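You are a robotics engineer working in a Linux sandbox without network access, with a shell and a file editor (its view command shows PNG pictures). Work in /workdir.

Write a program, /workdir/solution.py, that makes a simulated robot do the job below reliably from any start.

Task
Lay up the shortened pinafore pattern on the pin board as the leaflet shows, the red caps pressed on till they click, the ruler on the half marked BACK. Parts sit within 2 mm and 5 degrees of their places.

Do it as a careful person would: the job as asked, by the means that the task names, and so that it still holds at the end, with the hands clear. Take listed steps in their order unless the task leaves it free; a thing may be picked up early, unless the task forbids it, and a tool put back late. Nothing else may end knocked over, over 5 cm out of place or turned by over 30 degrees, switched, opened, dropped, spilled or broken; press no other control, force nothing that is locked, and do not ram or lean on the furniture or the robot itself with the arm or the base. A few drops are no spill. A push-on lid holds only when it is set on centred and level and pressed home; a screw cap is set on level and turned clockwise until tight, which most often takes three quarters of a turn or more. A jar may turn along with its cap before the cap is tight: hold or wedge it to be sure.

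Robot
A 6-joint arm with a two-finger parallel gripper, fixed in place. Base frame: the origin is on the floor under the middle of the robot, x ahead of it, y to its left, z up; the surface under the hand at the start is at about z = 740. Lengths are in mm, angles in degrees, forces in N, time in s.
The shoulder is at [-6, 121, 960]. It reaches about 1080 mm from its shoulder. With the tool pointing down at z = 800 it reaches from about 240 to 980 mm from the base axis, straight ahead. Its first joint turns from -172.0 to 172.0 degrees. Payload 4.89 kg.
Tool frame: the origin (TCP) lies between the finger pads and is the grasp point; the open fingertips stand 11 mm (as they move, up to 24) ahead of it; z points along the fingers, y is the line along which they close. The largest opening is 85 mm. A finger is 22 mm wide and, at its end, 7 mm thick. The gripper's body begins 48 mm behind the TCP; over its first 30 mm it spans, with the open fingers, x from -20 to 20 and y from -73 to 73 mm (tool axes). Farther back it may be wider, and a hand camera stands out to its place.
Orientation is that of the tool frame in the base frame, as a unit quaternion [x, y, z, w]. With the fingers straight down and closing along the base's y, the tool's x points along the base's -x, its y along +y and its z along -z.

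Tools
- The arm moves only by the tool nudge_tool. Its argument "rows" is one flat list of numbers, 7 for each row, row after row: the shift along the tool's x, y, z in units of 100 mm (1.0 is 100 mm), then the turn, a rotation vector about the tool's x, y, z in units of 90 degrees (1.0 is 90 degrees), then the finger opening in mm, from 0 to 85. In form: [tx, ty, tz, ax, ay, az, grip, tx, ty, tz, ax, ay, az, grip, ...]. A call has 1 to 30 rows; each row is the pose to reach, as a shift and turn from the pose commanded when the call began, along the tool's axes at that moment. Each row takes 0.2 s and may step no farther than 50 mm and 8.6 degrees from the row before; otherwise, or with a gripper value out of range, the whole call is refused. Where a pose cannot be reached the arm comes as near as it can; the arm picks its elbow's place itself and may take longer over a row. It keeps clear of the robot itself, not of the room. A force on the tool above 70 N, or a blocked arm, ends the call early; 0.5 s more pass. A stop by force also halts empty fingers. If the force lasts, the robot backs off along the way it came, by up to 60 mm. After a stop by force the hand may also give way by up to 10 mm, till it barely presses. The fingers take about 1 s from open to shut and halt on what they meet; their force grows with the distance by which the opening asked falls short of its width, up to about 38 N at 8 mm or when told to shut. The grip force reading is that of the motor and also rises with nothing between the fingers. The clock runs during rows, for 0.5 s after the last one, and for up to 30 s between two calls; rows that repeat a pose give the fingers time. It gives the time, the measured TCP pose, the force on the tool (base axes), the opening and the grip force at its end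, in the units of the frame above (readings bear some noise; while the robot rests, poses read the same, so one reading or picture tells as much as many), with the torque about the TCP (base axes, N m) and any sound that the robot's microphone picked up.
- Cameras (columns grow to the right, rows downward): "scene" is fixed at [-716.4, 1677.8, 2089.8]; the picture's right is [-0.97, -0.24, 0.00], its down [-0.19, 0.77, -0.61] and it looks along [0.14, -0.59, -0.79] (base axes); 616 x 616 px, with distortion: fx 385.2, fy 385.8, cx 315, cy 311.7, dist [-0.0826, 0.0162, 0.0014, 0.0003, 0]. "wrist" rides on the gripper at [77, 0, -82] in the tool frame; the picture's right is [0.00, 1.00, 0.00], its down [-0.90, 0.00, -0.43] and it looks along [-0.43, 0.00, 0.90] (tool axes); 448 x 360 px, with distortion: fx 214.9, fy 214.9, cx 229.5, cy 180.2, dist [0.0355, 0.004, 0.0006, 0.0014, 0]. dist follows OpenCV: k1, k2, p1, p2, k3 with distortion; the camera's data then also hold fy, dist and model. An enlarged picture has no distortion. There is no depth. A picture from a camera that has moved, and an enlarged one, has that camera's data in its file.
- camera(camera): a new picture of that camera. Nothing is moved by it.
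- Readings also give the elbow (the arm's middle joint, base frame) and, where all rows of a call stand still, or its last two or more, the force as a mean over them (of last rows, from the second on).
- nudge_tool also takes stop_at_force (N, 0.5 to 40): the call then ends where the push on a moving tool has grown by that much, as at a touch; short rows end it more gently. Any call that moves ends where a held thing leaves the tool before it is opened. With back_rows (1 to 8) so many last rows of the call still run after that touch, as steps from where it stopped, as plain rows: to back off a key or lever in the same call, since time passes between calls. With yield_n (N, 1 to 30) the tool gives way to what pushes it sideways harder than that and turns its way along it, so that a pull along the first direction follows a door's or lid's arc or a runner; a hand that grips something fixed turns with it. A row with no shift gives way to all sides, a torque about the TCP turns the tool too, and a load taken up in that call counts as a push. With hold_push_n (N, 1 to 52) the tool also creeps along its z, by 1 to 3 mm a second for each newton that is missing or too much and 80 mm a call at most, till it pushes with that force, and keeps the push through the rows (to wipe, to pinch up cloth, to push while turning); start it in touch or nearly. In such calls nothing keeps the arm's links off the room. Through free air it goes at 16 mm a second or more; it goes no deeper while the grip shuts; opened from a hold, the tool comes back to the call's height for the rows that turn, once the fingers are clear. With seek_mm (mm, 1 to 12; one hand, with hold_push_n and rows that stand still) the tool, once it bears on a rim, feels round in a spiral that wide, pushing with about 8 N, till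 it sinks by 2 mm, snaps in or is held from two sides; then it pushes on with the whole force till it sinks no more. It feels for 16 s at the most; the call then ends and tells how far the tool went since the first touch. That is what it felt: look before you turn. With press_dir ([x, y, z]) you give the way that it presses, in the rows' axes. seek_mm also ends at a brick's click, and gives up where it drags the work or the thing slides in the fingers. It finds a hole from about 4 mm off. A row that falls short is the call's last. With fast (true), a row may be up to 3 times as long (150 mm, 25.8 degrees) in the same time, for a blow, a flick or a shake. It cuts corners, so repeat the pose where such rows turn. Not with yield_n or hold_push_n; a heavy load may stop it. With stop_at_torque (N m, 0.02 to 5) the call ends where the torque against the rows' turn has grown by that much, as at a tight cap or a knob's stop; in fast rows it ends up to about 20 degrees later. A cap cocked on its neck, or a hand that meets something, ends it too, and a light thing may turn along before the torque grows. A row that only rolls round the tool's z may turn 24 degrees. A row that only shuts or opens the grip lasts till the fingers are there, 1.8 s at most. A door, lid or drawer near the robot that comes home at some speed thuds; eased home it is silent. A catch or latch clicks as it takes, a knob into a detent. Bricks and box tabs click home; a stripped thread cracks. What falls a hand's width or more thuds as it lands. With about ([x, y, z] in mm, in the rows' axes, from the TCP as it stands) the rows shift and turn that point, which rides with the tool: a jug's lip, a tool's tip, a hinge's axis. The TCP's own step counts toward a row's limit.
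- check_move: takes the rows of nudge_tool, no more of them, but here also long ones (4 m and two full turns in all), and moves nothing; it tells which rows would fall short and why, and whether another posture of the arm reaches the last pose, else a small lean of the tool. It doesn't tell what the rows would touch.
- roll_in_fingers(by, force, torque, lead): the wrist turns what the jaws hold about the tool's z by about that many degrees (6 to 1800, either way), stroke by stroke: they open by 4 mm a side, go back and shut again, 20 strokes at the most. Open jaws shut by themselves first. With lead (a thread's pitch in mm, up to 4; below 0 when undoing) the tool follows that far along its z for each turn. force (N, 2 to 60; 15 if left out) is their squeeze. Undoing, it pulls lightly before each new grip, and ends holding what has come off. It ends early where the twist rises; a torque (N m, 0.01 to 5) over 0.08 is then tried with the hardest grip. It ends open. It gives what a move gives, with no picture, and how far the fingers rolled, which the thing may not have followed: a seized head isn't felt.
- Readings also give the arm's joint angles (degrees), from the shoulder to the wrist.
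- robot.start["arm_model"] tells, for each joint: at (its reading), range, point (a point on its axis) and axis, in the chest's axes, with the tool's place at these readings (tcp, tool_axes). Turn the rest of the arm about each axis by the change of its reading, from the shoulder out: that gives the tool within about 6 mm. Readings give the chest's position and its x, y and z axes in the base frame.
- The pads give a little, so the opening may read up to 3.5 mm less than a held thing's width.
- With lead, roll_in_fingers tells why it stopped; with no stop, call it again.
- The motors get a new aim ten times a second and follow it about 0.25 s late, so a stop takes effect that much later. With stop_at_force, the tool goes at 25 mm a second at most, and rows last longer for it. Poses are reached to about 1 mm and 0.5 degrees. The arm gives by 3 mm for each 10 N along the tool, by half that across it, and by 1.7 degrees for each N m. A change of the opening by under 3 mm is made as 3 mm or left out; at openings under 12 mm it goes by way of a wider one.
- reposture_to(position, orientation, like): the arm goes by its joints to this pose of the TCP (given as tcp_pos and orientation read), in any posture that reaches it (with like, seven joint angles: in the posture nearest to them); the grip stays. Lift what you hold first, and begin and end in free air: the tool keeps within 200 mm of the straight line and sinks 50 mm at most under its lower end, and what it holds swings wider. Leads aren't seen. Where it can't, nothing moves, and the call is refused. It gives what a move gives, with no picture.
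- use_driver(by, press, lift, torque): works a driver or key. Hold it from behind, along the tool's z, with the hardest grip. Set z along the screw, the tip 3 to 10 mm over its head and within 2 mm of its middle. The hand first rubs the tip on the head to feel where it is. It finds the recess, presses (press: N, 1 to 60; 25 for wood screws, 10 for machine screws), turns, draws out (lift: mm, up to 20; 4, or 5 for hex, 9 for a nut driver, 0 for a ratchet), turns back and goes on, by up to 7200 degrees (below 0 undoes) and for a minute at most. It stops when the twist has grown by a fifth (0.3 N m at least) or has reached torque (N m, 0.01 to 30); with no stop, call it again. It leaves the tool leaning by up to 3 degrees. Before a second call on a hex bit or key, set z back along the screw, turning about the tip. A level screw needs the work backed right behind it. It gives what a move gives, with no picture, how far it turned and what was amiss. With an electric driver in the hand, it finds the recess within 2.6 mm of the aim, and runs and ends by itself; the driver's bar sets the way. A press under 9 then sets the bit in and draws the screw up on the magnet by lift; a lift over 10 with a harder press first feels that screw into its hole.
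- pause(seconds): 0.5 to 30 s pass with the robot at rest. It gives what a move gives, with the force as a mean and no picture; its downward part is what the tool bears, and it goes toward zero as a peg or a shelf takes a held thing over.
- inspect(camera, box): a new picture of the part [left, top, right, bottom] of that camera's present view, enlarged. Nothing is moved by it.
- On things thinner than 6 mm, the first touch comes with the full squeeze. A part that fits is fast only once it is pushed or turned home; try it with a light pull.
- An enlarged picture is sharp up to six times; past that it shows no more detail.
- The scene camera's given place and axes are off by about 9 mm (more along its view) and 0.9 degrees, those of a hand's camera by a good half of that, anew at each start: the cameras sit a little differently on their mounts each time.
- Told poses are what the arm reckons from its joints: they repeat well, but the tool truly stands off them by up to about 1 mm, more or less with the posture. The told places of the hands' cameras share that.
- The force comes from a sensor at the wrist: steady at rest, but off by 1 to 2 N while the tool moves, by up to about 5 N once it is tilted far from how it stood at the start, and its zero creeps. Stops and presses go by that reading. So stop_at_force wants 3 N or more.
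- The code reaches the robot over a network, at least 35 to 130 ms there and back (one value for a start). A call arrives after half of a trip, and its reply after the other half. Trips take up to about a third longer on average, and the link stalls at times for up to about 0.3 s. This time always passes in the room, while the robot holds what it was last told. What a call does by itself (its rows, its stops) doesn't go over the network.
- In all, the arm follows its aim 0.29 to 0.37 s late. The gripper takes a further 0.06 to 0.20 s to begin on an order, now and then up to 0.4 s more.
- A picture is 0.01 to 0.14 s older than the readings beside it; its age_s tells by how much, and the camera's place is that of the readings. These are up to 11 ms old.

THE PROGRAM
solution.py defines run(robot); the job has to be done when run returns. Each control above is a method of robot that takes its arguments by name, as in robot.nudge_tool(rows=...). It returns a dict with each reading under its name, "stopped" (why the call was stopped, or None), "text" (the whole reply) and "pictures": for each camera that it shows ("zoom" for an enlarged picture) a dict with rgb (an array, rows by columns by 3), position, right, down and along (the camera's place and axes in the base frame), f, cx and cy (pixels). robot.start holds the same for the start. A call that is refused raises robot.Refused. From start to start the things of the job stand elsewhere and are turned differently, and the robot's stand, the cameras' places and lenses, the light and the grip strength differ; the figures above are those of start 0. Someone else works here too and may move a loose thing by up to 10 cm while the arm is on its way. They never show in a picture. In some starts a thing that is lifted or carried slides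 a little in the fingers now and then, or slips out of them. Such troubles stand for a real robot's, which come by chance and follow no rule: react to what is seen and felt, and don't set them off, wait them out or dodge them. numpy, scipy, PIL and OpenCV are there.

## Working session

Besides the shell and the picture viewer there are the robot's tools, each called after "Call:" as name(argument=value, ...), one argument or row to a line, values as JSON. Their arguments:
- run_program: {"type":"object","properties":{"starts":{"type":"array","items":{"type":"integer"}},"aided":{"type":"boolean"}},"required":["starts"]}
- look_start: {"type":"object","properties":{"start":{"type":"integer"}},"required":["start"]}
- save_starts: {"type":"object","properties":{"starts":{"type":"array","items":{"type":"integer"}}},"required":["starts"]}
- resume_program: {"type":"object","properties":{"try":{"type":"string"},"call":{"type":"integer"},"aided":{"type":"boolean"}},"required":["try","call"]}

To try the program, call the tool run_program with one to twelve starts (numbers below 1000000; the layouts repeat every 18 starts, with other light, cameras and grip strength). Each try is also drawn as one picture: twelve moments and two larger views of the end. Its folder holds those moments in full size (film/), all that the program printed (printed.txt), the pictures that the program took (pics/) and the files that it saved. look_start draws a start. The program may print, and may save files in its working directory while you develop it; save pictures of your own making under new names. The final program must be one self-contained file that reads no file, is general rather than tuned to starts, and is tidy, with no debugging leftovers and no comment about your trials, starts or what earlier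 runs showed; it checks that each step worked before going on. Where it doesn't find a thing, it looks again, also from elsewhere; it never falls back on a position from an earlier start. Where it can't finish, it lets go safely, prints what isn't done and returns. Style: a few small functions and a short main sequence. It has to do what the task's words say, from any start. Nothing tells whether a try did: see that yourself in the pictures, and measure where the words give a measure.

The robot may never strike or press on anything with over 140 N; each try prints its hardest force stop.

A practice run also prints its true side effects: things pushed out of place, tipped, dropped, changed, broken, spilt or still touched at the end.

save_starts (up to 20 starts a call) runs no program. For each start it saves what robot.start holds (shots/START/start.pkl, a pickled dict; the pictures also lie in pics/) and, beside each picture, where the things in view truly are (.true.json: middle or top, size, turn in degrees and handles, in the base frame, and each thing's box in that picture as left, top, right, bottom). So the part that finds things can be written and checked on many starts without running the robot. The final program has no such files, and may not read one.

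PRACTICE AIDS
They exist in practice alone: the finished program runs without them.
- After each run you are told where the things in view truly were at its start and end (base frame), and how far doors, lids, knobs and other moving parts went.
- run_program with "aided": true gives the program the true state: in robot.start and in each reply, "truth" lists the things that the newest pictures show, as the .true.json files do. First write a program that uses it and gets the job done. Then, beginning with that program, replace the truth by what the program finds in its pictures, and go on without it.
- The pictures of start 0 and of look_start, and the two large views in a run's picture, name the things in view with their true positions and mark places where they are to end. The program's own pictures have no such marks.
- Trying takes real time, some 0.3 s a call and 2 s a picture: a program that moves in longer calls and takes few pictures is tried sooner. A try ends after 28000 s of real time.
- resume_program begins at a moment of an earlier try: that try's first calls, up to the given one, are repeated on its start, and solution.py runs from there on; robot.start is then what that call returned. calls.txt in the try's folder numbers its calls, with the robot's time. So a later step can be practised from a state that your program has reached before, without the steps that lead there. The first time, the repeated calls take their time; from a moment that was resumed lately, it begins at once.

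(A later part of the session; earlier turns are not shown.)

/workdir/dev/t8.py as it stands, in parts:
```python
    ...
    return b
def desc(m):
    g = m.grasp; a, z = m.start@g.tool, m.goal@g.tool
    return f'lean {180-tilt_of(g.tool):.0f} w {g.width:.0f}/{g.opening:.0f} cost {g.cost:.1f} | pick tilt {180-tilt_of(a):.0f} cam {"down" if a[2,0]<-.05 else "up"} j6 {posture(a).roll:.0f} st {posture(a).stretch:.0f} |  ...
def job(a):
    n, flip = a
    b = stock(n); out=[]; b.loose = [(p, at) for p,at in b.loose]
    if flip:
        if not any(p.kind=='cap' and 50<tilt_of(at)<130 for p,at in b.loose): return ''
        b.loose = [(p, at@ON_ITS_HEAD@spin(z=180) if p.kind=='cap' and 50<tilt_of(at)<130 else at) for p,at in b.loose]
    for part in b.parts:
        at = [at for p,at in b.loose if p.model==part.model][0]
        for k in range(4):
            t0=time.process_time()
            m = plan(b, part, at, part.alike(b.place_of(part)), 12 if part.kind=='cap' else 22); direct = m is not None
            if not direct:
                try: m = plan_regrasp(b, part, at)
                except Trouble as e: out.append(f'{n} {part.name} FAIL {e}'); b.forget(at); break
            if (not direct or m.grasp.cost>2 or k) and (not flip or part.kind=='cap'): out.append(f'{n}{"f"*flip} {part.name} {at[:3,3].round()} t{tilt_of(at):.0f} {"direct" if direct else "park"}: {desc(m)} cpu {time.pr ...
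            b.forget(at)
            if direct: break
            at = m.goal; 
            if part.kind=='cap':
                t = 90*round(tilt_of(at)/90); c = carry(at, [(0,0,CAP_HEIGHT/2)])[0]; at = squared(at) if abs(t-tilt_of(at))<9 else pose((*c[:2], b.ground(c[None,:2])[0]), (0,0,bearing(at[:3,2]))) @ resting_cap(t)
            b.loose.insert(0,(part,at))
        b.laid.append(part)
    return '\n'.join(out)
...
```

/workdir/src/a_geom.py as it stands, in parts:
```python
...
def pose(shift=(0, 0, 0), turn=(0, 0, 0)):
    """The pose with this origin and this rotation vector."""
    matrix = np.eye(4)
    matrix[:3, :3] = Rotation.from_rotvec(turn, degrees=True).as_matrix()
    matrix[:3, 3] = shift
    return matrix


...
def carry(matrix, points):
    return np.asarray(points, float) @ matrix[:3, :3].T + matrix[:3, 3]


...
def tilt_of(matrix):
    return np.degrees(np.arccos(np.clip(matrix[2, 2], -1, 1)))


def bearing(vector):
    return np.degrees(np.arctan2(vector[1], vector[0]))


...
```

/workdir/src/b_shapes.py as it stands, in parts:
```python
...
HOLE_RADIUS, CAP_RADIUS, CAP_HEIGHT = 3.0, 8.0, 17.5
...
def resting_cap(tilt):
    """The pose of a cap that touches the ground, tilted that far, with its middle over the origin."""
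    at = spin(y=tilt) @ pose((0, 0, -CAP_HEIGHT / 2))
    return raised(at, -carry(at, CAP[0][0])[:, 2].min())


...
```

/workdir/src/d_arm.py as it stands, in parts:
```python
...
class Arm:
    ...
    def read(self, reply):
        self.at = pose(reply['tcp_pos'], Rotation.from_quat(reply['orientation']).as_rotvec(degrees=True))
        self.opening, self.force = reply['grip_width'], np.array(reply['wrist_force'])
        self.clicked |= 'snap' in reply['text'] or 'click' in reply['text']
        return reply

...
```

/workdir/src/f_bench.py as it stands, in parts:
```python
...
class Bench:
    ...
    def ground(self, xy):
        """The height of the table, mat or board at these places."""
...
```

```bash
cd /workdir && python3 - <<'E'
s = open('dev/t8.py').read()
s = s.replace("def desc(m):", '''def squared(b, at):
    t = 90*round(tilt_of(at)/90); c = carry(at, [(0,0,CAP_HEIGHT/2)])[0]
    return pose((*c[:2], b.ground(c[None,:2])[0]), (0,0,bearing(at[:3,2]))) @ resting_cap(t)
def desc(m):''')
s = s.replace("b.loose = [(p, at) for p,at in b.loose]", "b.loose = [(p, squared(b, at) if p.kind=='cap' else at) for p,at in b.loose]")
import re
s = re.sub(r"                t = 90\*round\(tilt_of\(at\)/90\); c = carry\(at, \[\(0,0,CAP_HEIGHT/2\)\]\)\[0\]; at = squared.*\n", "                at = squared(b, at)\n", s)
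open('dev/t8.py','w').write(s)
E
python3 dev/t8.py 2>&1 | grep -E 'FAIL|Error|park' | cut -c1-200
```

```text
1 back bodice cap [ 621. -107.  749.] t90 park: lean 90 w 16/28 cost 3.8 | pick tilt 0 cam up j6 66 st 457 | put tilt 0 cam up j6 -1 st 448 at [620. -22.] gt 90 cpu 4.3
1 back bodice cap [623. -23. 758.] t90 park: lean 60 w 16/28 cost 6.5 | pick tilt 30 cam down j6 -1 st 319 | put tilt 44 cam up j6 57 st 459 at [615.  53.] gt 16 cpu 2.1
2 back skirt cap [782. 654. 750.] t0 park: lean 20 w 16/28 cost 3.3 | pick tilt 20 cam down j6 -8 st 780 | put tilt 20 cam down j6 29 st 422 at [518. 381.] gt 0 cpu 1.4
4 front side strip [726. 806. 749.] t1 park: lean 35 w 15/27 cost 5.3 | pick tilt 36 cam down j6 -7 st 804 | put tilt 35 cam down j6 7 st 355 at [367. 494.] gt 0 cpu 0.9
4 back bodice cap [447. 136. 748.] t90 park: lean 60 w 16/28 cost 6.5 | pick tilt 30 cam up j6 1 st 447 | put tilt 44 cam down j6 -117 st 394 at [564. 124.] gt 16 cpu 2.2
5 front side strip [849. 686. 750.] t1 park: lean 35 w 15/27 cost 5.3 | pick tilt 35 cam down j6 -11 st 806 | put tilt 35 cam down j6 -5 st 351 at [467. 423.] gt 0 cpu 1.0
5 back joining bar [570. 718. 746.] t36 park: lean 35 w 56/68 cost 7.2 | pick tilt 1 cam up j6 -37 st 781 | put tilt 35 cam down j6 -13 st 347 at [466. 421.] gt 0 cpu 0.4
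5 front skirt cap [ 629. -112.  748.] t90 park: lean 70 w 16/28 cost 5.2 | pick tilt 20 cam down j6 75 st 456 | put tilt 54 cam up j6 42 st 554 at [664. -38.] gt 16 cpu 2.5
5 back bodice cap [ 673. -116.  748.] t90 park: lean 60 w 16/28 cost 6.5 | pick tilt 30 cam down j6 88 st 520 | put tilt 44 cam up j6 50 st 535 at [664. -37.] gt 16 cpu 2.2
5 back skirt cap [714. 724. 740.] t0 park: lean 20 w 16/28 cost 3.5 | pick tilt 20 cam down j6 -47 st 800 | put tilt 20 cam down j6 37 st 426 at [470. 429.] gt 0 cpu 1.8
7 back skirt cap [658. 713. 749.] t90 park: lean 100 w 16/28 cost 4.6 | pick tilt 10 cam down j6 -51 st 797 | put tilt 10 cam down j6 41 st 448 at [424. 460.] gt 90 cpu 3.9
7 back skirt cap [416. 460. 749.] t90 park: lean 60 w 16/28 cost 6.5 | pick tilt 30 cam up j6 28 st 578 | put tilt 44 cam down j6 -79 st 289 at [425. 354.] gt 16 cpu 2.2
8 front skirt cap [455. -46. 747.] t90 park: lean 90 w 16/28 cost 3.8 | pick tilt 0 cam up j6 -23 st 282 | put tilt 0 cam up j6 -3 st 384 at [558. -19.] gt 90 cpu 4.4
8 front skirt cap [555. -18. 756.] t90 park: lean 60 w 16/28 cost 6.5 | pick tilt 30 cam up j6 -2 st 538 | put tilt 44 cam down j6 94 st 481 at [633.  -4.] gt 16 cpu 1.9
11 front side strip [784. 779. 750.] t1 park: lean 40 w 15/27 cost 6.1 | pick tilt 40 cam down j6 -13 st 811 | put tilt 40 cam down j6 7 st 345 at [367. 492.] gt 0 cpu 0.7
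12 back skirt cap [655. 820. 740.] t0 park: lean 30 w 16/28 cost 6.0 | pick tilt 30 cam down j6 -42 st 807 | put tilt 30 cam down j6 51 st 422 at [368. 500.] gt 0 cpu 2.1
14 front skirt cap [549. 719. 748.] t90 park: lean 90 w 16/28 cost 2.8 | pick tilt 0 cam up j6 -40 st 771 | put tilt 0 cam up j6 0 st 480 at [371. 505.] gt 90 cpu 3.7
14 front skirt cap [362. 496. 748.] t90 park: lean 60 w 16/28 cost 6.5 | pick tilt 30 cam up j6 0 st 624 | put tilt 44 cam down j6 -68 st 264 at [365. 396.] gt 16 cpu 1.8
16 front skirt cap [447.  45. 758.] t180 park: lean 145 w 16/28 cost 7.0 | pick tilt 35 cam down j6 43 st 201 | put tilt 39 cam up j6 59 st 401 at [564.  63.] gt 106 cpu 5.4
16 front skirt cap [564.  70. 757.] t90 park: lean 60 w 16/28 cost 6.5 | pick tilt 30 cam down j6 100 st 431 | put tilt 44 cam up j6 66 st 464 at [634. 123.] gt 16 cpu 2.0
16 back skirt cap [637. 819. 740.] t0 park: lean 25 w 16/28 cost 5.8 | pick tilt 25 cam down j6 -37 st 805 | put tilt 25 cam down j6 -0 st 377 at [371. 496.] gt 0 cpu 2.2
1f back bodice cap [621. -89. 749.] t90 park: lean 60 w 16/28 cost 6.5 | pick tilt 30 cam up j6 51 st 500 | put tilt 44 cam down j6 94 st 463 at [615.  -4.] gt 16 cpu 2.3
4f back bodice cap [465. 136. 748.] t90 park: lean 65 w 16/28 cost 5.9 | pick tilt 25 cam down j6 2 st 197 | put tilt 49 cam up j6 0 st 641 at [581. 140.] gt 16 cpu 2.1
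5f front skirt cap [629. -95. 748.] t90 park: lean 60 w 16/28 cost 6.5 | pick tilt 30 cam up j6 52 st 506 | put tilt 44 cam down j6 94 st 511 at [664.  -5.] gt 16 cpu 2.3
5f back bodice cap [676. -98. 748.] t90 park: lean 60 w 16/28 cost 6.5 | pick tilt 30 cam up j6 61 st 532 | put tilt 44 cam down j6 94 st 511 at [664.  -5.] gt 16 cpu 2.2
5f back skirt cap [714. 724. 740.] t0 park: lean 20 w 16/28 cost 3.5 | pick tilt 20 cam down j6 -47 st 800 | put tilt 20 cam down j6 37 st 426 at [470. 429.] gt 0 cpu 1.8
7f back skirt cap [657. 731. 749.] t90 park: lean 80 w 16/28 cost 4.6 | pick tilt 10 cam down j6 -51 st 797 | put tilt 10 cam down j6 41 st 448 at [424. 460.] gt 90 cpu 4.2
7f back skirt cap [433. 460. 749.] t90 park: lean 60 w 16/28 cost 6.5 | pick tilt 30 cam down j6 44 st 405 | put tilt 44 cam up j6 -36 st 569 at [425. 386.] gt 16 cpu 2.2
8f front skirt cap [473. -47. 747.] t90 park: lean 90 w 16/28 cost 3.8 | pick tilt 0 cam up j6 -23 st 282 | put tilt 0 cam up j6 -3 st 384 at [558. -19.] gt 90 cpu 5.1
8f front skirt cap [572. -23. 756.] t90 park: lean 60 w 16/28 cost 6.5 | pick tilt 30 cam down j6 -3 st 265 | put tilt 44 cam up j6 51 st 495 at [633.  -7.] gt 16 cpu 2.1
14f front skirt cap [550. 736. 748.] t90 park: lean 90 w 16/28 cost 2.8 | pick tilt 0 cam up j6 -40 st 771 | put tilt 0 cam up j6 0 st 480 at [371. 505.] gt 90 cpu 3.7
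14f front skirt cap [375. 509. 748.] t90 park: lean 60 w 16/28 cost 6.5 | pick tilt 30 cam down j6 0 st 357 | put tilt 44 cam up j6 -30 st 579 at [365. 429.] gt 16 cpu 1.8
```

Call:
run_program(
  starts=[37,52,43,49,51,50,41,40,38,46,44,47],
  aided=true,
)

```text
start 37: the program ran to its end; ended at 895 s after 642 calls; force stops 0; side effects: none; picture: runs/023_start37/film.png
truly, at the start (base frame, mm): pin board middle [695.0, 310.0, 767.0], turned -90.0 degrees; back bodice template middle [761.0, 78.0, 760.0], turned -94.0 degrees; back skirt template middle [462.0, -124.0, 751.0], turned 135.0 degrees; back side strip middle [753.0, 4.0, 760.0], turned -112.0 degrees; joining bar middle [527.0, 70.0, 753.0], turned 160.0 degrees; front bodice template middle [761.0, 542.0, 760.0], turned -86.0 degrees; front skirt template middle [541.0, 552.0, 760.0], turned -2.0 degrees; front side strip middle [765.0, 686.0, 760.0], turned 22.0 degrees; joining bar middle [610.0, 722.0, 750.0], turned -134.0 degrees; seam ruler middle [755.0, -58.0, 760.0], turned -90.0 degrees; press cap middle [620.0, -99.0, 748.0], turned -173.0 degrees; press cap middle [512.0, 11.0, 749.0], turned 113.0 degrees; press cap middle [605.0, 670.0, 758.0], turned 20.0 degrees; press cap middle [670.0, 725.0, 749.0], turned -14.0 degrees; pattern work board middle [685.0, 310.0, 744.0], turned -90.0 degrees
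truly, at the end (base frame, mm): pin board middle [695.0, 310.0, 767.0], turned -90.0 degrees; back bodice template middle [743.0, 268.0, 774.0], turned -90.0 degrees; back skirt template middle [635.0, 249.0, 774.0], turned -90.0 degrees; back side strip middle [683.0, 209.0, 774.0], turned -90.0 degrees; joining bar middle [678.0, 330.0, 770.0], turned -90.0 degrees; front bodice template middle [744.0, 351.0, 774.0], turned -90.0 degrees; front skirt template middle [635.0, 371.0, 774.0], turned -90.0 degrees; front side strip middle [682.0, 411.0, 774.0], turned -90.0 degrees; joining bar middle [677.0, 289.0, 770.0], turned -90.0 degrees; seam ruler middle [675.0, 231.0, 777.0], turned -68.0 degrees; press cap middle [695.0, 290.0, 783.0], turned -84.0 degrees; press cap middle [695.0, 330.0, 783.0], turned 130.0 degrees; press cap middle [659.0, 330.0, 783.0], turned -7.0 degrees; press cap middle [659.0, 290.0, 783.0], turned -81.0 degrees; pattern work board middle [685.0, 310.0, 744.0], turned -90.0 degrees; pattern leaflet middle [965.0, 310.0, 873.0], turned -90.0 degrees
The pattern is laid up.

start 52: the program ran to its end; ended at 1064 s after 728 calls; force stops 0; side effects: none; picture: runs/023_start52/film.png
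truly, at the start (base frame, mm): pin board middle [645.0, 410.0, 767.0], turned -90.0 degrees; back bodice template middle [711.0, 178.0, 760.0], turned -94.0 degrees; back skirt template middle [553.0, 163.0, 760.0], turned -87.0 degrees; back side strip middle [703.0, 104.0, 760.0], turned -112.0 degrees; joining bar middle [525.0, -76.0, 744.0], turned -75.0 degrees; front bodice template middle [711.0, 642.0, 760.0], turned -86.0 degrees; front skirt template middle [553.0, 657.0, 760.0], turned -93.0 degrees; front side strip middle [703.0, 715.0, 760.0], turned -68.0 degrees; joining bar middle [325.0, 698.0, 744.0], turned -172.0 degrees; seam ruler middle [705.0, 42.0, 760.0], turned -90.0 degrees; press cap middle [448.0, 45.0, 749.0], turned -17.0 degrees
truly, at the end (base frame, mm): pin board middle [645.0, 410.0, 767.0], turned -90.0 degrees; back bodice template middle [694.0, 369.0, 774.0], turned -90.0 degrees; back skirt template middle [585.0, 348.0, 774.0], turned -90.0 degrees; back side strip middle [632.0, 308.0, 774.0], turned -90.0 degrees; joining bar middle [627.0, 389.0, 770.0], turned 90.0 degrees; front bodice template middle [693.0, 451.0, 774.0], turned -90.0 degrees; front skirt template middle [585.0, 471.0, 774.0], turned -90.0 degrees; front side strip middle [633.0, 512.0, 774.0], turned -90.0 degrees; joining bar middle [626.0, 430.0, 770.0], turned 90.0 degrees; seam ruler middle [625.0, 331.0, 777.0], turned -68.0 degrees; press cap middle [645.0, 430.0, 783.0], turned -3.0 degrees; press cap middle [609.0, 430.0, 783.0], turned -55.0 degrees; press cap middle [645.0, 390.0, 783.0], turned -168.0 degrees; press cap middle [609.0, 390.0, 783.0], turned -150.0 degrees; pattern work board middle [635.0, 410.0, 744.0], turned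 -90.0 degrees; pattern leaflet middle [915.0, 410.0, 873.0], turned -90.0 degrees
truly, parts that move: brown carton left bottom flap turns from 90 (shut) to 0 (open) degrees: 0 at the start, 0 to 0 on the way, 0 at the end; brown carton front bottom flap turns from 90 (shut) to 0 (open) degrees: 0 at the start, 0 to 0 on the way, 0 at the end; brown carton back bottom flap turns from 90 (shut) to 0 (open) degrees: 0 at the start, 0 to 0 on the way, 0 at the end
Trying again: the front joining bar is no longer where it was.
Trying again: the fingers met something on their way to the back skirt cap.
The pattern is laid up.

start 43: the program ran to its end; ended at 973 s after 664 calls; force stops 0; side effects: none; picture: runs/023_start43/film.png
truly, at the start (base frame, mm): pin board middle [695.0, 310.0, 767.0], turned -90.0 degrees; back bodice template middle [761.0, 78.0, 760.0], turned -94.0 degrees; back skirt template middle [582.0, -184.0, 751.0], turned 171.0 degrees; back side strip middle [753.0, 4.0, 760.0], turned -112.0 degrees; joining bar middle [464.0, -38.0, 744.0], turned 24.0 degrees; front bodice template middle [761.0, 542.0, 760.0], turned -86.0 degrees; front skirt template middle [504.0, 695.0, 757.0], turned -64.0 degrees; front side strip middle [753.0, 615.0, 760.0], turned -68.0 degrees; joining bar middle [451.0, 535.0, 744.0], turned 21.0 degrees; seam ruler middle [755.0, -58.0, 760.0], turned -90.0 degrees; press cap middle [594.0, -23.0, 758.0], turned 100.0 degrees; press cap middle [570.0, 96.0, 758.0], turned 127.0 degrees; press cap middle [514.0, 599.0, 749.0], turned -105.0 degrees
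truly, at the end (base frame, mm): pin board middle [695.0, 310.0, 767.0], turned -90.0 degrees; back bodice template middle [743.0, 269.0, 774.0], turned -90.0 degrees; back skirt template middle [634.0, 249.0, 774.0], turned -90.0 degrees; back side strip middle [683.0, 208.0, 774.0], turned -90.0 degrees; joining bar middle [678.0, 290.0, 770.0], turned 90.0 degrees; front bodice template middle [744.0, 351.0, 774.0], turned -90.0 degrees; front skirt template middle [634.0, 371.0, 774.0], turned -90.0 degrees; front side strip middle [683.0, 411.0, 774.0], turned -90.0 degrees; joining bar middle [677.0, 329.0, 770.0], turned 90.0 degrees; seam ruler middle [676.0, 231.0, 777.0], turned -68.0 degrees; press cap middle [695.0, 290.0, 783.0], turned 136.0 degrees; press cap middle [659.0, 330.0, 783.0], turned 138.0 degrees; press cap middle [695.0, 330.0, 784.0], turned -92.0 degrees; press cap middle [659.0, 290.0, 783.0], turned -45.0 degrees; pattern work board middle [685.0, 310.0, 744.0], turned -90.0 degrees; pattern leaflet middle [965.0, 310.0, 873.0], turned -90.0 degrees
The pattern is laid up.

start 49: the program ran to its end; ended at 1007 s after 690 calls; force stops 0; side effects: none; picture: runs/023_start49/film.png
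truly, at the start (base frame, mm): pin board middle [645.0, 260.0, 767.0], turned -90.0 degrees; back bodice template middle [711.0, 28.0, 760.0], turned -94.0 degrees; back skirt template middle [439.0, 42.0, 756.0], turned 90.0 degrees; back side strip middle [703.0, -46.0, 760.0], turned -112.0 degrees; joining bar middle [477.0, -120.0, 753.0], turned -112.0 degrees; front bodice template middle [711.0, 492.0, 760.0], turned -86.0 degrees; front skirt template middle [553.0, 507.0, 760.0], turned -93.0 degrees; front side strip middle [726.0, 622.0, 760.0], turned 63.0 degrees; joining bar middle [469.0, 630.0, 751.0], turned 32.0 degrees; seam ruler middle [617.0, -154.0, 751.0], turned 89.0 degrees; press cap middle [546.0, 19.0, 758.0], turned 82.0 degrees; press cap middle [391.0, 466.0, 749.0], turned 64.0 degrees; press cap middle [596.0, 643.0, 758.0], turned -118.0 degrees; pattern work board middle [635.0, 260.0, 744.0], turned -90.0 degrees; pattern leaflet middle [910.0, 240.0, 873.0], turned -90.0 degrees
truly, at the end (base frame, mm): pin board middle [645.0, 260.0, 767.0], turned -90.0 degrees; back bodice template middle [693.0, 218.0, 774.0], turned -90.0 degrees; back skirt template middle [584.0, 199.0, 774.0], turned -90.0 degrees; back side strip middle [633.0, 158.0, 774.0], turned -90.0 degrees; joining bar middle [627.0, 240.0, 770.0], turned 90.0 degrees; front bodice template middle [693.0, 301.0, 774.0], turned -90.0 degrees; front skirt template middle [585.0, 321.0, 774.0], turned -90.0 degrees; front side strip middle [633.0, 361.0, 774.0], turned -90.0 degrees; joining bar middle [626.0, 280.0, 770.0], turned -90.0 degrees; seam ruler middle [625.0, 181.0, 777.0], turned 112.0 degrees; press cap middle [645.0, 280.0, 783.0], turned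 45.0 degrees; press cap middle [609.0, 240.0, 783.0], turned 105.0 degrees; press cap middle [609.0, 280.0, 783.0], turned 39.0 degrees; press cap middle [645.0, 240.0, 783.0], turned -145.0 degrees; pattern work board middle [635.0, 260.0, 744.0], turned -90.0 degrees; pattern leaflet middle [910.0, 240.0, 873.0], turned -90.0 degrees
truly, parts that move: brown carton back wall turns from 90 (shut) to 0 (open) degrees: 178 at the start, 178 to 178 on the way, 178 at the end; brown carton left bottom flap turns from 90 (shut) to 0 (open) degrees: 0 at the start, 0 to 0 on the way, 0 at the end; brown carton back bottom flap turns from 90 (shut) to 0 (open) degrees: 0 at the start, 0 to 0 on the way, 0 at the end; brown carton front bottom flap turns from 90 (shut) to 0 (open) degrees: 0 at the start, 0 to 0 on the way, 0 at the end
Trying again: the fingers did not get hold of the back bodice cap.
The pattern is laid up.

start 51: the program ran to its end; ended at 850 s after 600 calls; force stops 0; side effects: none; picture: runs/023_start51/film.png
truly, at the start (base frame, mm): pin board middle [645.0, 310.0, 767.0], turned -90.0 degrees; back bodice template middle [711.0, 78.0, 760.0], turned -94.0 degrees; back skirt template middle [469.0, 78.0, 760.0], turned -161.0 degrees; back side strip middle [703.0, 5.0, 760.0], turned -112.0 degrees; joining bar middle [560.0, -147.0, 744.0], turned 14.0 degrees; front bodice template middle [711.0, 543.0, 760.0], turned -86.0 degrees; front skirt template middle [552.0, 557.0, 760.0], turned -93.0 degrees; front side strip middle [745.0, 680.0, 760.0], turned -136.0 degrees; joining bar middle [415.0, 522.0, 744.0], turned 92.0 degrees; seam ruler middle [705.0, -58.0, 760.0], turned -90.0 degrees; press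 cap middle [354.0, 21.0, 749.0], turned -162.0 degrees; press cap middle [378.0, 64.0, 749.0], turned 95.0 degrees
truly, at the end (base frame, mm): pin board middle [645.0, 310.0, 767.0], turned -90.0 degrees; back bodice template middle [693.0, 270.0, 774.0], turned -90.0 degrees; back skirt template middle [585.0, 249.0, 774.0], turned -90.0 degrees; back side strip middle [633.0, 209.0, 774.0], turned -90.0 degrees; joining bar middle [627.0, 330.0, 770.0], turned 90.0 degrees; front bodice template middle [694.0, 351.0, 774.0], turned -90.0 degrees; front skirt template middle [585.0, 371.0, 774.0], turned -90.0 degrees; front side strip middle [633.0, 411.0, 774.0], turned -90.0 degrees; joining bar middle [627.0, 290.0, 770.0], turned 90.0 degrees; seam ruler middle [625.0, 232.0, 777.0], turned -68.0 degrees; press cap middle [645.0, 330.0, 783.0], turned -125.0 degrees; press cap middle [609.0, 330.0, 783.0], turned 117.0 degrees; press cap middle [645.0, 290.0, 783.0], turned -31.0 degrees; press cap middle [609.0, 290.0, 783.0], turned 27.0 degrees; pattern work board middle [635.0, 310.0, 744.0], turned -90.0 degrees; pattern leaflet middle [914.0, 310.0, 873.0], turned -90.0 degrees
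The pattern is laid up.

start 50: the program ran to its end; ended at 914 s after 642 calls; force stops 0; side effects: none; picture: runs/023_start50/film.png
truly, at the start (base frame, mm): pin board middle [631.0, 312.0, 767.0], turned -92.0 degrees; back bodice template middle [687.0, 77.0, 760.0], turned -96.0 degrees; back skirt template middle [366.0, 76.0, 751.0], turned -89.0 degrees; back side strip middle [677.0, 5.0, 760.0], turned -114.0 degrees; front bodice template middle [707.0, 542.0, 760.0], turned -88.0 degrees; front skirt template middle [453.0, 551.0, 757.0], turned -90.0 degrees; front side strip middle [695.0, 702.0, 760.0], turned 18.0 degrees; joining bar middle [346.0, 598.0, 744.0], turned -32.0 degrees; seam ruler middle [676.0, -58.0, 760.0], turned -92.0 degrees; press cap middle [549.0, 728.0, 748.0], turned 171.0 degrees; press cap middle [594.0, 607.0, 758.0], turned 172.0 degrees; pattern work board middle [621.0, 313.0, 744.0], turned -92.0 degrees
truly, at the end (base frame, mm): pin board middle [631.0, 312.0, 767.0], turned -92.0 degrees; back bodice template middle [678.0, 269.0, 774.0], turned -92.0 degrees; back skirt template middle [568.0, 254.0, 774.0], turned -93.0 degrees; back side strip middle [616.0, 211.0, 774.0], turned -92.0 degrees; joining bar middle [615.0, 333.0, 770.0], turned -92.0 degrees; front bodice template middle [681.0, 352.0, 774.0], turned -92.0 degrees; front skirt template middle [573.0, 375.0, 774.0], turned -93.0 degrees; front side strip middle [623.0, 414.0, 774.0], turned -93.0 degrees; joining bar middle [613.0, 293.0, 770.0], turned 87.0 degrees; seam ruler middle [609.0, 234.0, 777.0], turned -70.0 degrees; press cap middle [631.0, 292.0, 783.0], turned -124.0 degrees; press cap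 middle [632.0, 332.0, 783.0], turned 175.0 degrees; press cap middle [596.0, 334.0, 783.0], turned 93.0 degrees; press cap middle [595.0, 294.0, 783.0], turned 148.0 degrees; pattern work board middle [621.0, 313.0, 744.0], turned -92.0 degrees; pattern leaflet middle [915.0, 310.0, 873.0], turned -90.0 degrees
truly, parts that move: brown carton left bottom flap turns from 90 (shut) to 0 (open) degrees: 0 at the start, 0 to 0 on the way, 0 at the end; brown carton front bottom flap turns from 90 (shut) to 0 (open) degrees: 0 at the start, 0 to 0 on the way, 0 at the end; brown carton back bottom flap turns from 90 (shut) to 0 (open) degrees: 0 at the start, 0 to 0 on the way, 0 at the end
The pattern is laid up.

start 41: the program ran to its end; ended at 1119 s after 690 calls; force stops 0; side effects: none; picture: runs/023_start41/film.png
truly, at the start (base frame, mm): pin board middle [745.0, 310.0, 767.0], turned -90.0 degrees; back bodice template middle [811.0, 78.0, 760.0], turned -94.0 degrees; back skirt template middle [481.0, 85.0, 751.0], turned -87.0 degrees; back side strip middle [803.0, 5.0, 760.0], turned -112.0 degrees; joining bar middle [660.0, 48.0, 753.0], turned -172.0 degrees; front bodice template middle [811.0, 543.0, 760.0], turned -86.0 degrees; front skirt template middle [652.0, 557.0, 760.0], turned -93.0 degrees; front side strip middle [850.0, 690.0, 760.0], turned 127.0 degrees; joining bar middle [570.0, 721.0, 749.0], turned -97.0 degrees; seam ruler middle [805.0, -58.0, 760.0], turned -90.0 degrees; press cap middle [674.0, -108.0, 748.0], turned -14.0 degrees; press cap middle [628.0, -104.0, 748.0], turned 179.0 degrees; pattern work board middle [735.0, 310.0, 744.0], turned -90.0 degrees
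truly, at the end (base frame, mm): pin board middle [745.0, 310.0, 767.0], turned -90.0 degrees; back bodice template middle [793.0, 269.0, 774.0], turned -90.0 degrees; back skirt template middle [684.0, 249.0, 774.0], turned -90.0 degrees; back side strip middle [733.0, 208.0, 774.0], turned -90.0 degrees; joining bar middle [727.0, 330.0, 770.0], turned -90.0 degrees; front bodice template middle [793.0, 352.0, 774.0], turned -90.0 degrees; front skirt template middle [685.0, 372.0, 774.0], turned -90.0 degrees; front side strip middle [733.0, 412.0, 774.0], turned -90.0 degrees; joining bar middle [727.0, 290.0, 770.0], turned -90.0 degrees; seam ruler middle [725.0, 232.0, 777.0], turned -68.0 degrees; press cap middle [745.0, 290.0, 783.0], turned -37.0 degrees; press cap middle [709.0, 330.0, 783.0], turned -143.0 degrees; press cap middle [745.0, 330.0, 783.0], turned -10.0 degrees; press cap middle [709.0, 290.0, 783.0], turned -131.0 degrees; pattern work board middle [735.0, 310.0, 744.0], turned -90.0 degrees; pattern leaflet middle [1008.0, 317.0, 873.0], turned -90.0 degrees
truly, parts that move: brown carton left bottom flap turns from 90 (shut) to 0 (open) degrees: 0 at the start, 0 to 0 on the way, 0 at the end; brown carton front bottom flap turns from 90 (shut) to 0 (open) degrees: 0 at the start, 0 to 0 on the way, 0 at the end; brown carton back bottom flap turns from 90 (shut) to 0 (open) degrees: 0 at the start, 0 to 0 on the way, 0 at the end
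The pattern is laid up.

start 40: the program ran to its end; ended at 1029 s after 700 calls; force stops 0; side effects: none; picture: runs/023_start40/film.png
truly, at the start (base frame, mm): pin board middle [645.0, 410.0, 767.0], turned -90.0 degrees; back bodice template middle [711.0, 178.0, 760.0], turned -94.0 degrees; back skirt template middle [568.0, -83.0, 751.0], turned 18.0 degrees; back side strip middle [703.0, 104.0, 760.0], turned -112.0 degrees; joining bar middle [534.0, 50.0, 753.0], turned 31.0 degrees; front bodice template middle [711.0, 642.0, 760.0], turned -86.0 degrees; front skirt template middle [553.0, 657.0, 760.0], turned -93.0 degrees; front side strip middle [723.0, 804.0, 760.0], turned -108.0 degrees; joining bar middle [368.0, 664.0, 744.0], turned -17.0 degrees; seam ruler middle [705.0, 42.0, 760.0], turned -90.0 degrees; press cap middle [423.0, 61.0, 749.0], turned -153.0 degrees; press cap middle [455.0, 135.0, 748.0], turned -85.0 degrees; press cap middle [570.0, 782.0, 758.0], turned -90.0 degrees; pattern work board middle [635.0, 410.0, 744.0], turned -90.0 degrees
truly, at the end (base frame, mm): pin board middle [645.0, 410.0, 767.0], turned -90.0 degrees; back bodice template middle [693.0, 368.0, 774.0], turned -90.0 degrees; back skirt template middle [585.0, 349.0, 774.0], turned -90.0 degrees; back side strip middle [633.0, 309.0, 774.0], turned -90.0 degrees; joining bar middle [627.0, 430.0, 770.0], turned 89.0 degrees; front bodice template middle [693.0, 451.0, 774.0], turned -90.0 degrees; front skirt template middle [585.0, 471.0, 774.0], turned -90.0 degrees; front side strip middle [633.0, 511.0, 774.0], turned -90.0 degrees; joining bar middle [626.0, 390.0, 770.0], turned -90.0 degrees; seam ruler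 middle [625.0, 331.0, 777.0], turned -68.0 degrees; press cap middle [609.0, 430.0, 783.0], turned -115.0 degrees; press cap middle [645.0, 390.0, 783.0], turned 13.0 degrees; press cap middle [645.0, 430.0, 783.0], turned -175.0 degrees; press cap middle [609.0, 390.0, 783.0], turned -106.0 degrees; pattern work board middle [635.0, 410.0, 744.0], turned -90.0 degrees; pattern leaflet middle [915.0, 410.0, 873.0], turned -90.0 degrees
Trying again: the front skirt is no longer where it was.
The pattern is laid up.

start 38: the program ran to its end; ended at 1226 s after 841 calls; force stops 0; side effects: none; picture: runs/023_start38/film.png
truly, at the start (base frame, mm): pin board middle [751.0, 260.0, 767.0], turned 84.0 degrees; back bodice template middle [861.0, 28.0, 760.0], turned -94.0 degrees; back skirt template middle [687.0, -32.0, 760.0], turned 165.0 degrees; back side strip middle [853.0, -45.0, 760.0], turned -112.0 degrees; joining bar middle [699.0, -212.0, 744.0], turned 144.0 degrees; front bodice template middle [861.0, 493.0, 760.0], turned -86.0 degrees; front skirt template middle [702.0, 507.0, 760.0], turned -93.0 degrees; front side strip middle [853.0, 566.0, 760.0], turned -68.0 degrees; joining bar middle [547.0, 575.0, 744.0], turned 155.0 degrees; seam ruler middle [855.0, -108.0, 760.0], turned -90.0 degrees; press cap middle [578.0, -68.0, 749.0], turned -131.0 degrees; press cap middle [505.0, 35.0, 749.0], turned -51.0 degrees
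truly, at the end (base frame, mm): pin board middle [751.0, 260.0, 767.0], turned 84.0 degrees; back bodice template middle [708.0, 307.0, 774.0], turned 84.0 degrees; back skirt template middle [818.0, 315.0, 774.0], turned 84.0 degrees; back side strip middle [774.0, 359.0, 774.0], turned 83.0 degrees; joining bar middle [767.0, 238.0, 770.0], turned -97.0 degrees; front bodice template middle [699.0, 225.0, 774.0], turned 84.0 degrees; front skirt template middle [804.0, 193.0, 774.0], turned 84.0 degrees; front side strip middle [752.0, 158.0, 774.0], turned 84.0 degrees; joining bar middle [771.0, 278.0, 770.0], turned 84.0 degrees; seam ruler middle [778.0, 337.0, 777.0], turned -74.0 degrees; press cap middle [753.0, 280.0, 783.0], turned -97.0 degrees; press cap middle [785.0, 236.0, 783.0], turned -28.0 degrees; press cap middle [749.0, 240.0, 783.0], turned 178.0 degrees; press cap middle [789.0, 276.0, 783.0], turned 69.0 degrees; pattern work board middle [785.0, 260.0, 744.0], turned -90.0 degrees; pattern leaflet middle [1065.0, 260.0, 873.0], turned -90.0 degrees
truly, parts that move: brown carton front bottom flap turns from 90 (shut) to 0 (open) degrees: 0 at the start, 0 to 0 on the way, 0 at the end
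Trying again: the hand was stopped on its way.
Trying again: the fingers did not get hold of the front skirt.
Trying again: the front side strip does not show in the fingers.
The pattern is laid up.

start 46: the program ran to its end; ended at 841 s after 616 calls; force stops 0; side effects: none; picture: runs/023_start46/film.png
truly, at the start (base frame, mm): pin board middle [645.0, 310.0, 767.0], turned -90.0 degrees; back bodice template middle [711.0, 78.0, 760.0], turned -94.0 degrees; back skirt template middle [505.0, 50.0, 760.0], turned 143.0 degrees; back side strip middle [703.0, 4.0, 760.0], turned -112.0 degrees; joining bar middle [567.0, -172.0, 744.0], turned -145.0 degrees; front bodice template middle [711.0, 542.0, 760.0], turned -86.0 degrees; front skirt template middle [553.0, 557.0, 760.0], turned -93.0 degrees; front side strip middle [670.0, 718.0, 759.0], turned -7.0 degrees; joining bar middle [458.0, 757.0, 744.0], turned -4.0 degrees; seam ruler middle [705.0, -58.0, 760.0], turned -90.0 degrees; press cap middle [464.0, -53.0, 749.0], turned -117.0 degrees; press cap middle [451.0, -107.0, 749.0], turned 59.0 degrees; press cap middle [483.0, 552.0, 758.0], turned -119.0 degrees; press cap middle [575.0, 649.0, 758.0], turned 127.0 degrees; pattern work board middle [635.0, 310.0, 744.0], turned -90.0 degrees
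truly, at the end (base frame, mm): pin board middle [645.0, 310.0, 767.0], turned -90.0 degrees; back bodice template middle [693.0, 269.0, 774.0], turned -90.0 degrees; back skirt template middle [585.0, 249.0, 774.0], turned -90.0 degrees; back side strip middle [633.0, 208.0, 774.0], turned -90.0 degrees; joining bar middle [627.0, 290.0, 770.0], turned -90.0 degrees; front bodice template middle [693.0, 350.0, 774.0], turned -90.0 degrees; front skirt template middle [584.0, 371.0, 774.0], turned -90.0 degrees; front side strip middle [633.0, 412.0, 774.0], turned -90.0 degrees; joining bar middle [627.0, 330.0, 770.0], turned 90.0 degrees; seam ruler middle [626.0, 230.0, 777.0], turned -68.0 degrees; press cap middle [609.0, 330.0, 783.0], turned -81.0 degrees; press cap middle [645.0, 330.0, 783.0], turned 106.0 degrees; press cap middle [645.0, 290.0, 783.0], turned -149.0 degrees; press cap middle [609.0, 290.0, 783.0], turned 102.0 degrees; pattern work board middle [635.0, 310.0, 744.0], turned -90.0 degrees; pattern leaflet middle [909.0, 324.0, 873.0], turned -90.0 degrees
The pattern is laid up.

start 44: the program ran to its end; ended at 981 s after 668 calls; force stops 0; side effects: none; picture: runs/023_start44/film.png
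truly, at the start (base frame, mm): pin board middle [645.0, 310.0, 767.0], turned -90.0 degrees; back bodice template middle [711.0, 78.0, 760.0], turned -94.0 degrees; back skirt template middle [429.0, 68.0, 756.0], turned -43.0 degrees; back side strip middle [703.0, 4.0, 760.0], turned -112.0 degrees; joining bar middle [381.0, -41.0, 744.0], turned -91.0 degrees; front bodice template middle [711.0, 542.0, 760.0], turned -86.0 degrees; front skirt template middle [553.0, 557.0, 760.0], turned -93.0 degrees; front side strip middle [696.0, 694.0, 760.0], turned -26.0 degrees; joining bar middle [405.0, 698.0, 744.0], turned -170.0 degrees; seam ruler middle [740.0, -105.0, 755.0], turned -87.0 degrees; press cap middle [464.0, -47.0, 748.0], turned -87.0 degrees; press cap middle [383.0, -108.0, 749.0], turned 4.0 degrees; press cap middle [573.0, 656.0, 758.0], turned 56.0 degrees; pattern work board middle [635.0, 310.0, 744.0], turned -90.0 degrees
truly, at the end (base frame, mm): pin board middle [645.0, 310.0, 767.0], turned -90.0 degrees; back bodice template middle [693.0, 269.0, 774.0], turned -90.0 degrees; back skirt template middle [584.0, 249.0, 774.0], turned -90.0 degrees; back side strip middle [632.0, 208.0, 774.0], turned -90.0 degrees; joining bar middle [627.0, 330.0, 770.0], turned -90.0 degrees; front bodice template middle [693.0, 351.0, 774.0], turned -90.0 degrees; front skirt template middle [585.0, 371.0, 774.0], turned -90.0 degrees; front side strip middle [633.0, 411.0, 774.0], turned -90.0 degrees; joining bar middle [628.0, 289.0, 770.0], turned -90.0 degrees; seam ruler middle [626.0, 231.0, 777.0], turned -68.0 degrees; press cap middle [609.0, 330.0, 783.0], turned -87.0 degrees; press cap middle [645.0, 330.0, 783.0], turned 66.0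 degrees; press cap middle [645.0, 290.0, 783.0], turned 56.0 degrees; press cap middle [609.0, 290.0, 783.0], turned 36.0 degrees; pattern work board middle [635.0, 310.0, 744.0], turned -90.0 degrees; pattern leaflet middle [915.0, 310.0, 873.0], turned -90.0 degrees
Trying again: the hand was stopped on its way.
The pattern is laid up.

start 47: the program ran to its end; ended at 1029 s after 686 calls; force stops 0; side effects: none; picture: runs/023_start47/film.png
truly, at the start (base frame, mm): pin board middle [645.0, 410.0, 767.0], turned -90.0 degrees; back bodice template middle [711.0, 178.0, 760.0], turned -94.0 degrees; back skirt template middle [553.0, 163.0, 760.0], turned -87.0 degrees; back side strip middle [703.0, 105.0, 760.0], turned -112.0 degrees; joining bar middle [420.0, 158.0, 744.0], turned 103.0 degrees; front bodice template middle [710.0, 643.0, 760.0], turned -86.0 degrees; front skirt template middle [519.0, 680.0, 760.0], turned -93.0 degrees; front side strip middle [781.0, 781.0, 760.0], turned -149.0 degrees; joining bar middle [406.0, 839.0, 744.0], turned 37.0 degrees; seam ruler middle [705.0, 42.0, 760.0], turned -90.0 degrees; press cap middle [558.0, -84.0, 749.0], turned -147.0 degrees
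truly, at the end (base frame, mm): pin board middle [645.0, 410.0, 767.0], turned -90.0 degrees; back bodice template middle [694.0, 369.0, 774.0], turned -90.0 degrees; back skirt template middle [585.0, 349.0, 774.0], turned -90.0 degrees; back side strip middle [633.0, 308.0, 774.0], turned -90.0 degrees; joining bar middle [626.0, 390.0, 770.0], turned -90.0 degrees; front bodice template middle [693.0, 451.0, 774.0], turned -90.0 degrees; front skirt template middle [585.0, 471.0, 774.0], turned -90.0 degrees; front side strip middle [633.0, 511.0, 774.0], turned -90.0 degrees; joining bar middle [627.0, 430.0, 770.0], turned 90.0 degrees; seam ruler middle [625.0, 332.0, 777.0], turned -68.0 degrees; press cap middle [645.0, 390.0, 783.0], turned -87.0 degrees; press cap middle [645.0, 430.0, 783.0], turned 107.0 degrees; press cap middle [609.0, 430.0, 784.0], turned -122.0 degrees; press cap middle [609.0, 390.0, 783.0], turned 65.0 degrees; pattern work board middle [635.0, 410.0, 744.0], turned -90.0 degrees; pattern leaflet middle [909.0, 417.0, 873.0], turned -90.0 degrees
Trying again: the back skirt cap does not go down on its pins.
The pattern is laid up.
```

```bash
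cd /workdir && wc -l src/*.py && cat dev/build.sh && ls runs | tail -20
```

```text
   64 src/a_geom.py
  173 src/b_shapes.py
  117 src/c_vision.py
  147 src/d_arm.py
  159 src/e_search.py
  233 src/f_bench.py
  103 src/g_grasp.py
  181 src/h_steps.py
 1177 total
#!/bin/bash
# usage: build.sh [appendix ...]
cd /workdir; cat src/[a-y]_*.py "$@" > solution.py
021_start26
021_start29
021_start31
021_start32
021_start33
021_start34
021_start35
022_start13
023_start37
023_start38
023_start40
023_start41
023_start43
023_start44
023_start46
023_start47
023_start49
023_start50
023_start51
023_start52
```

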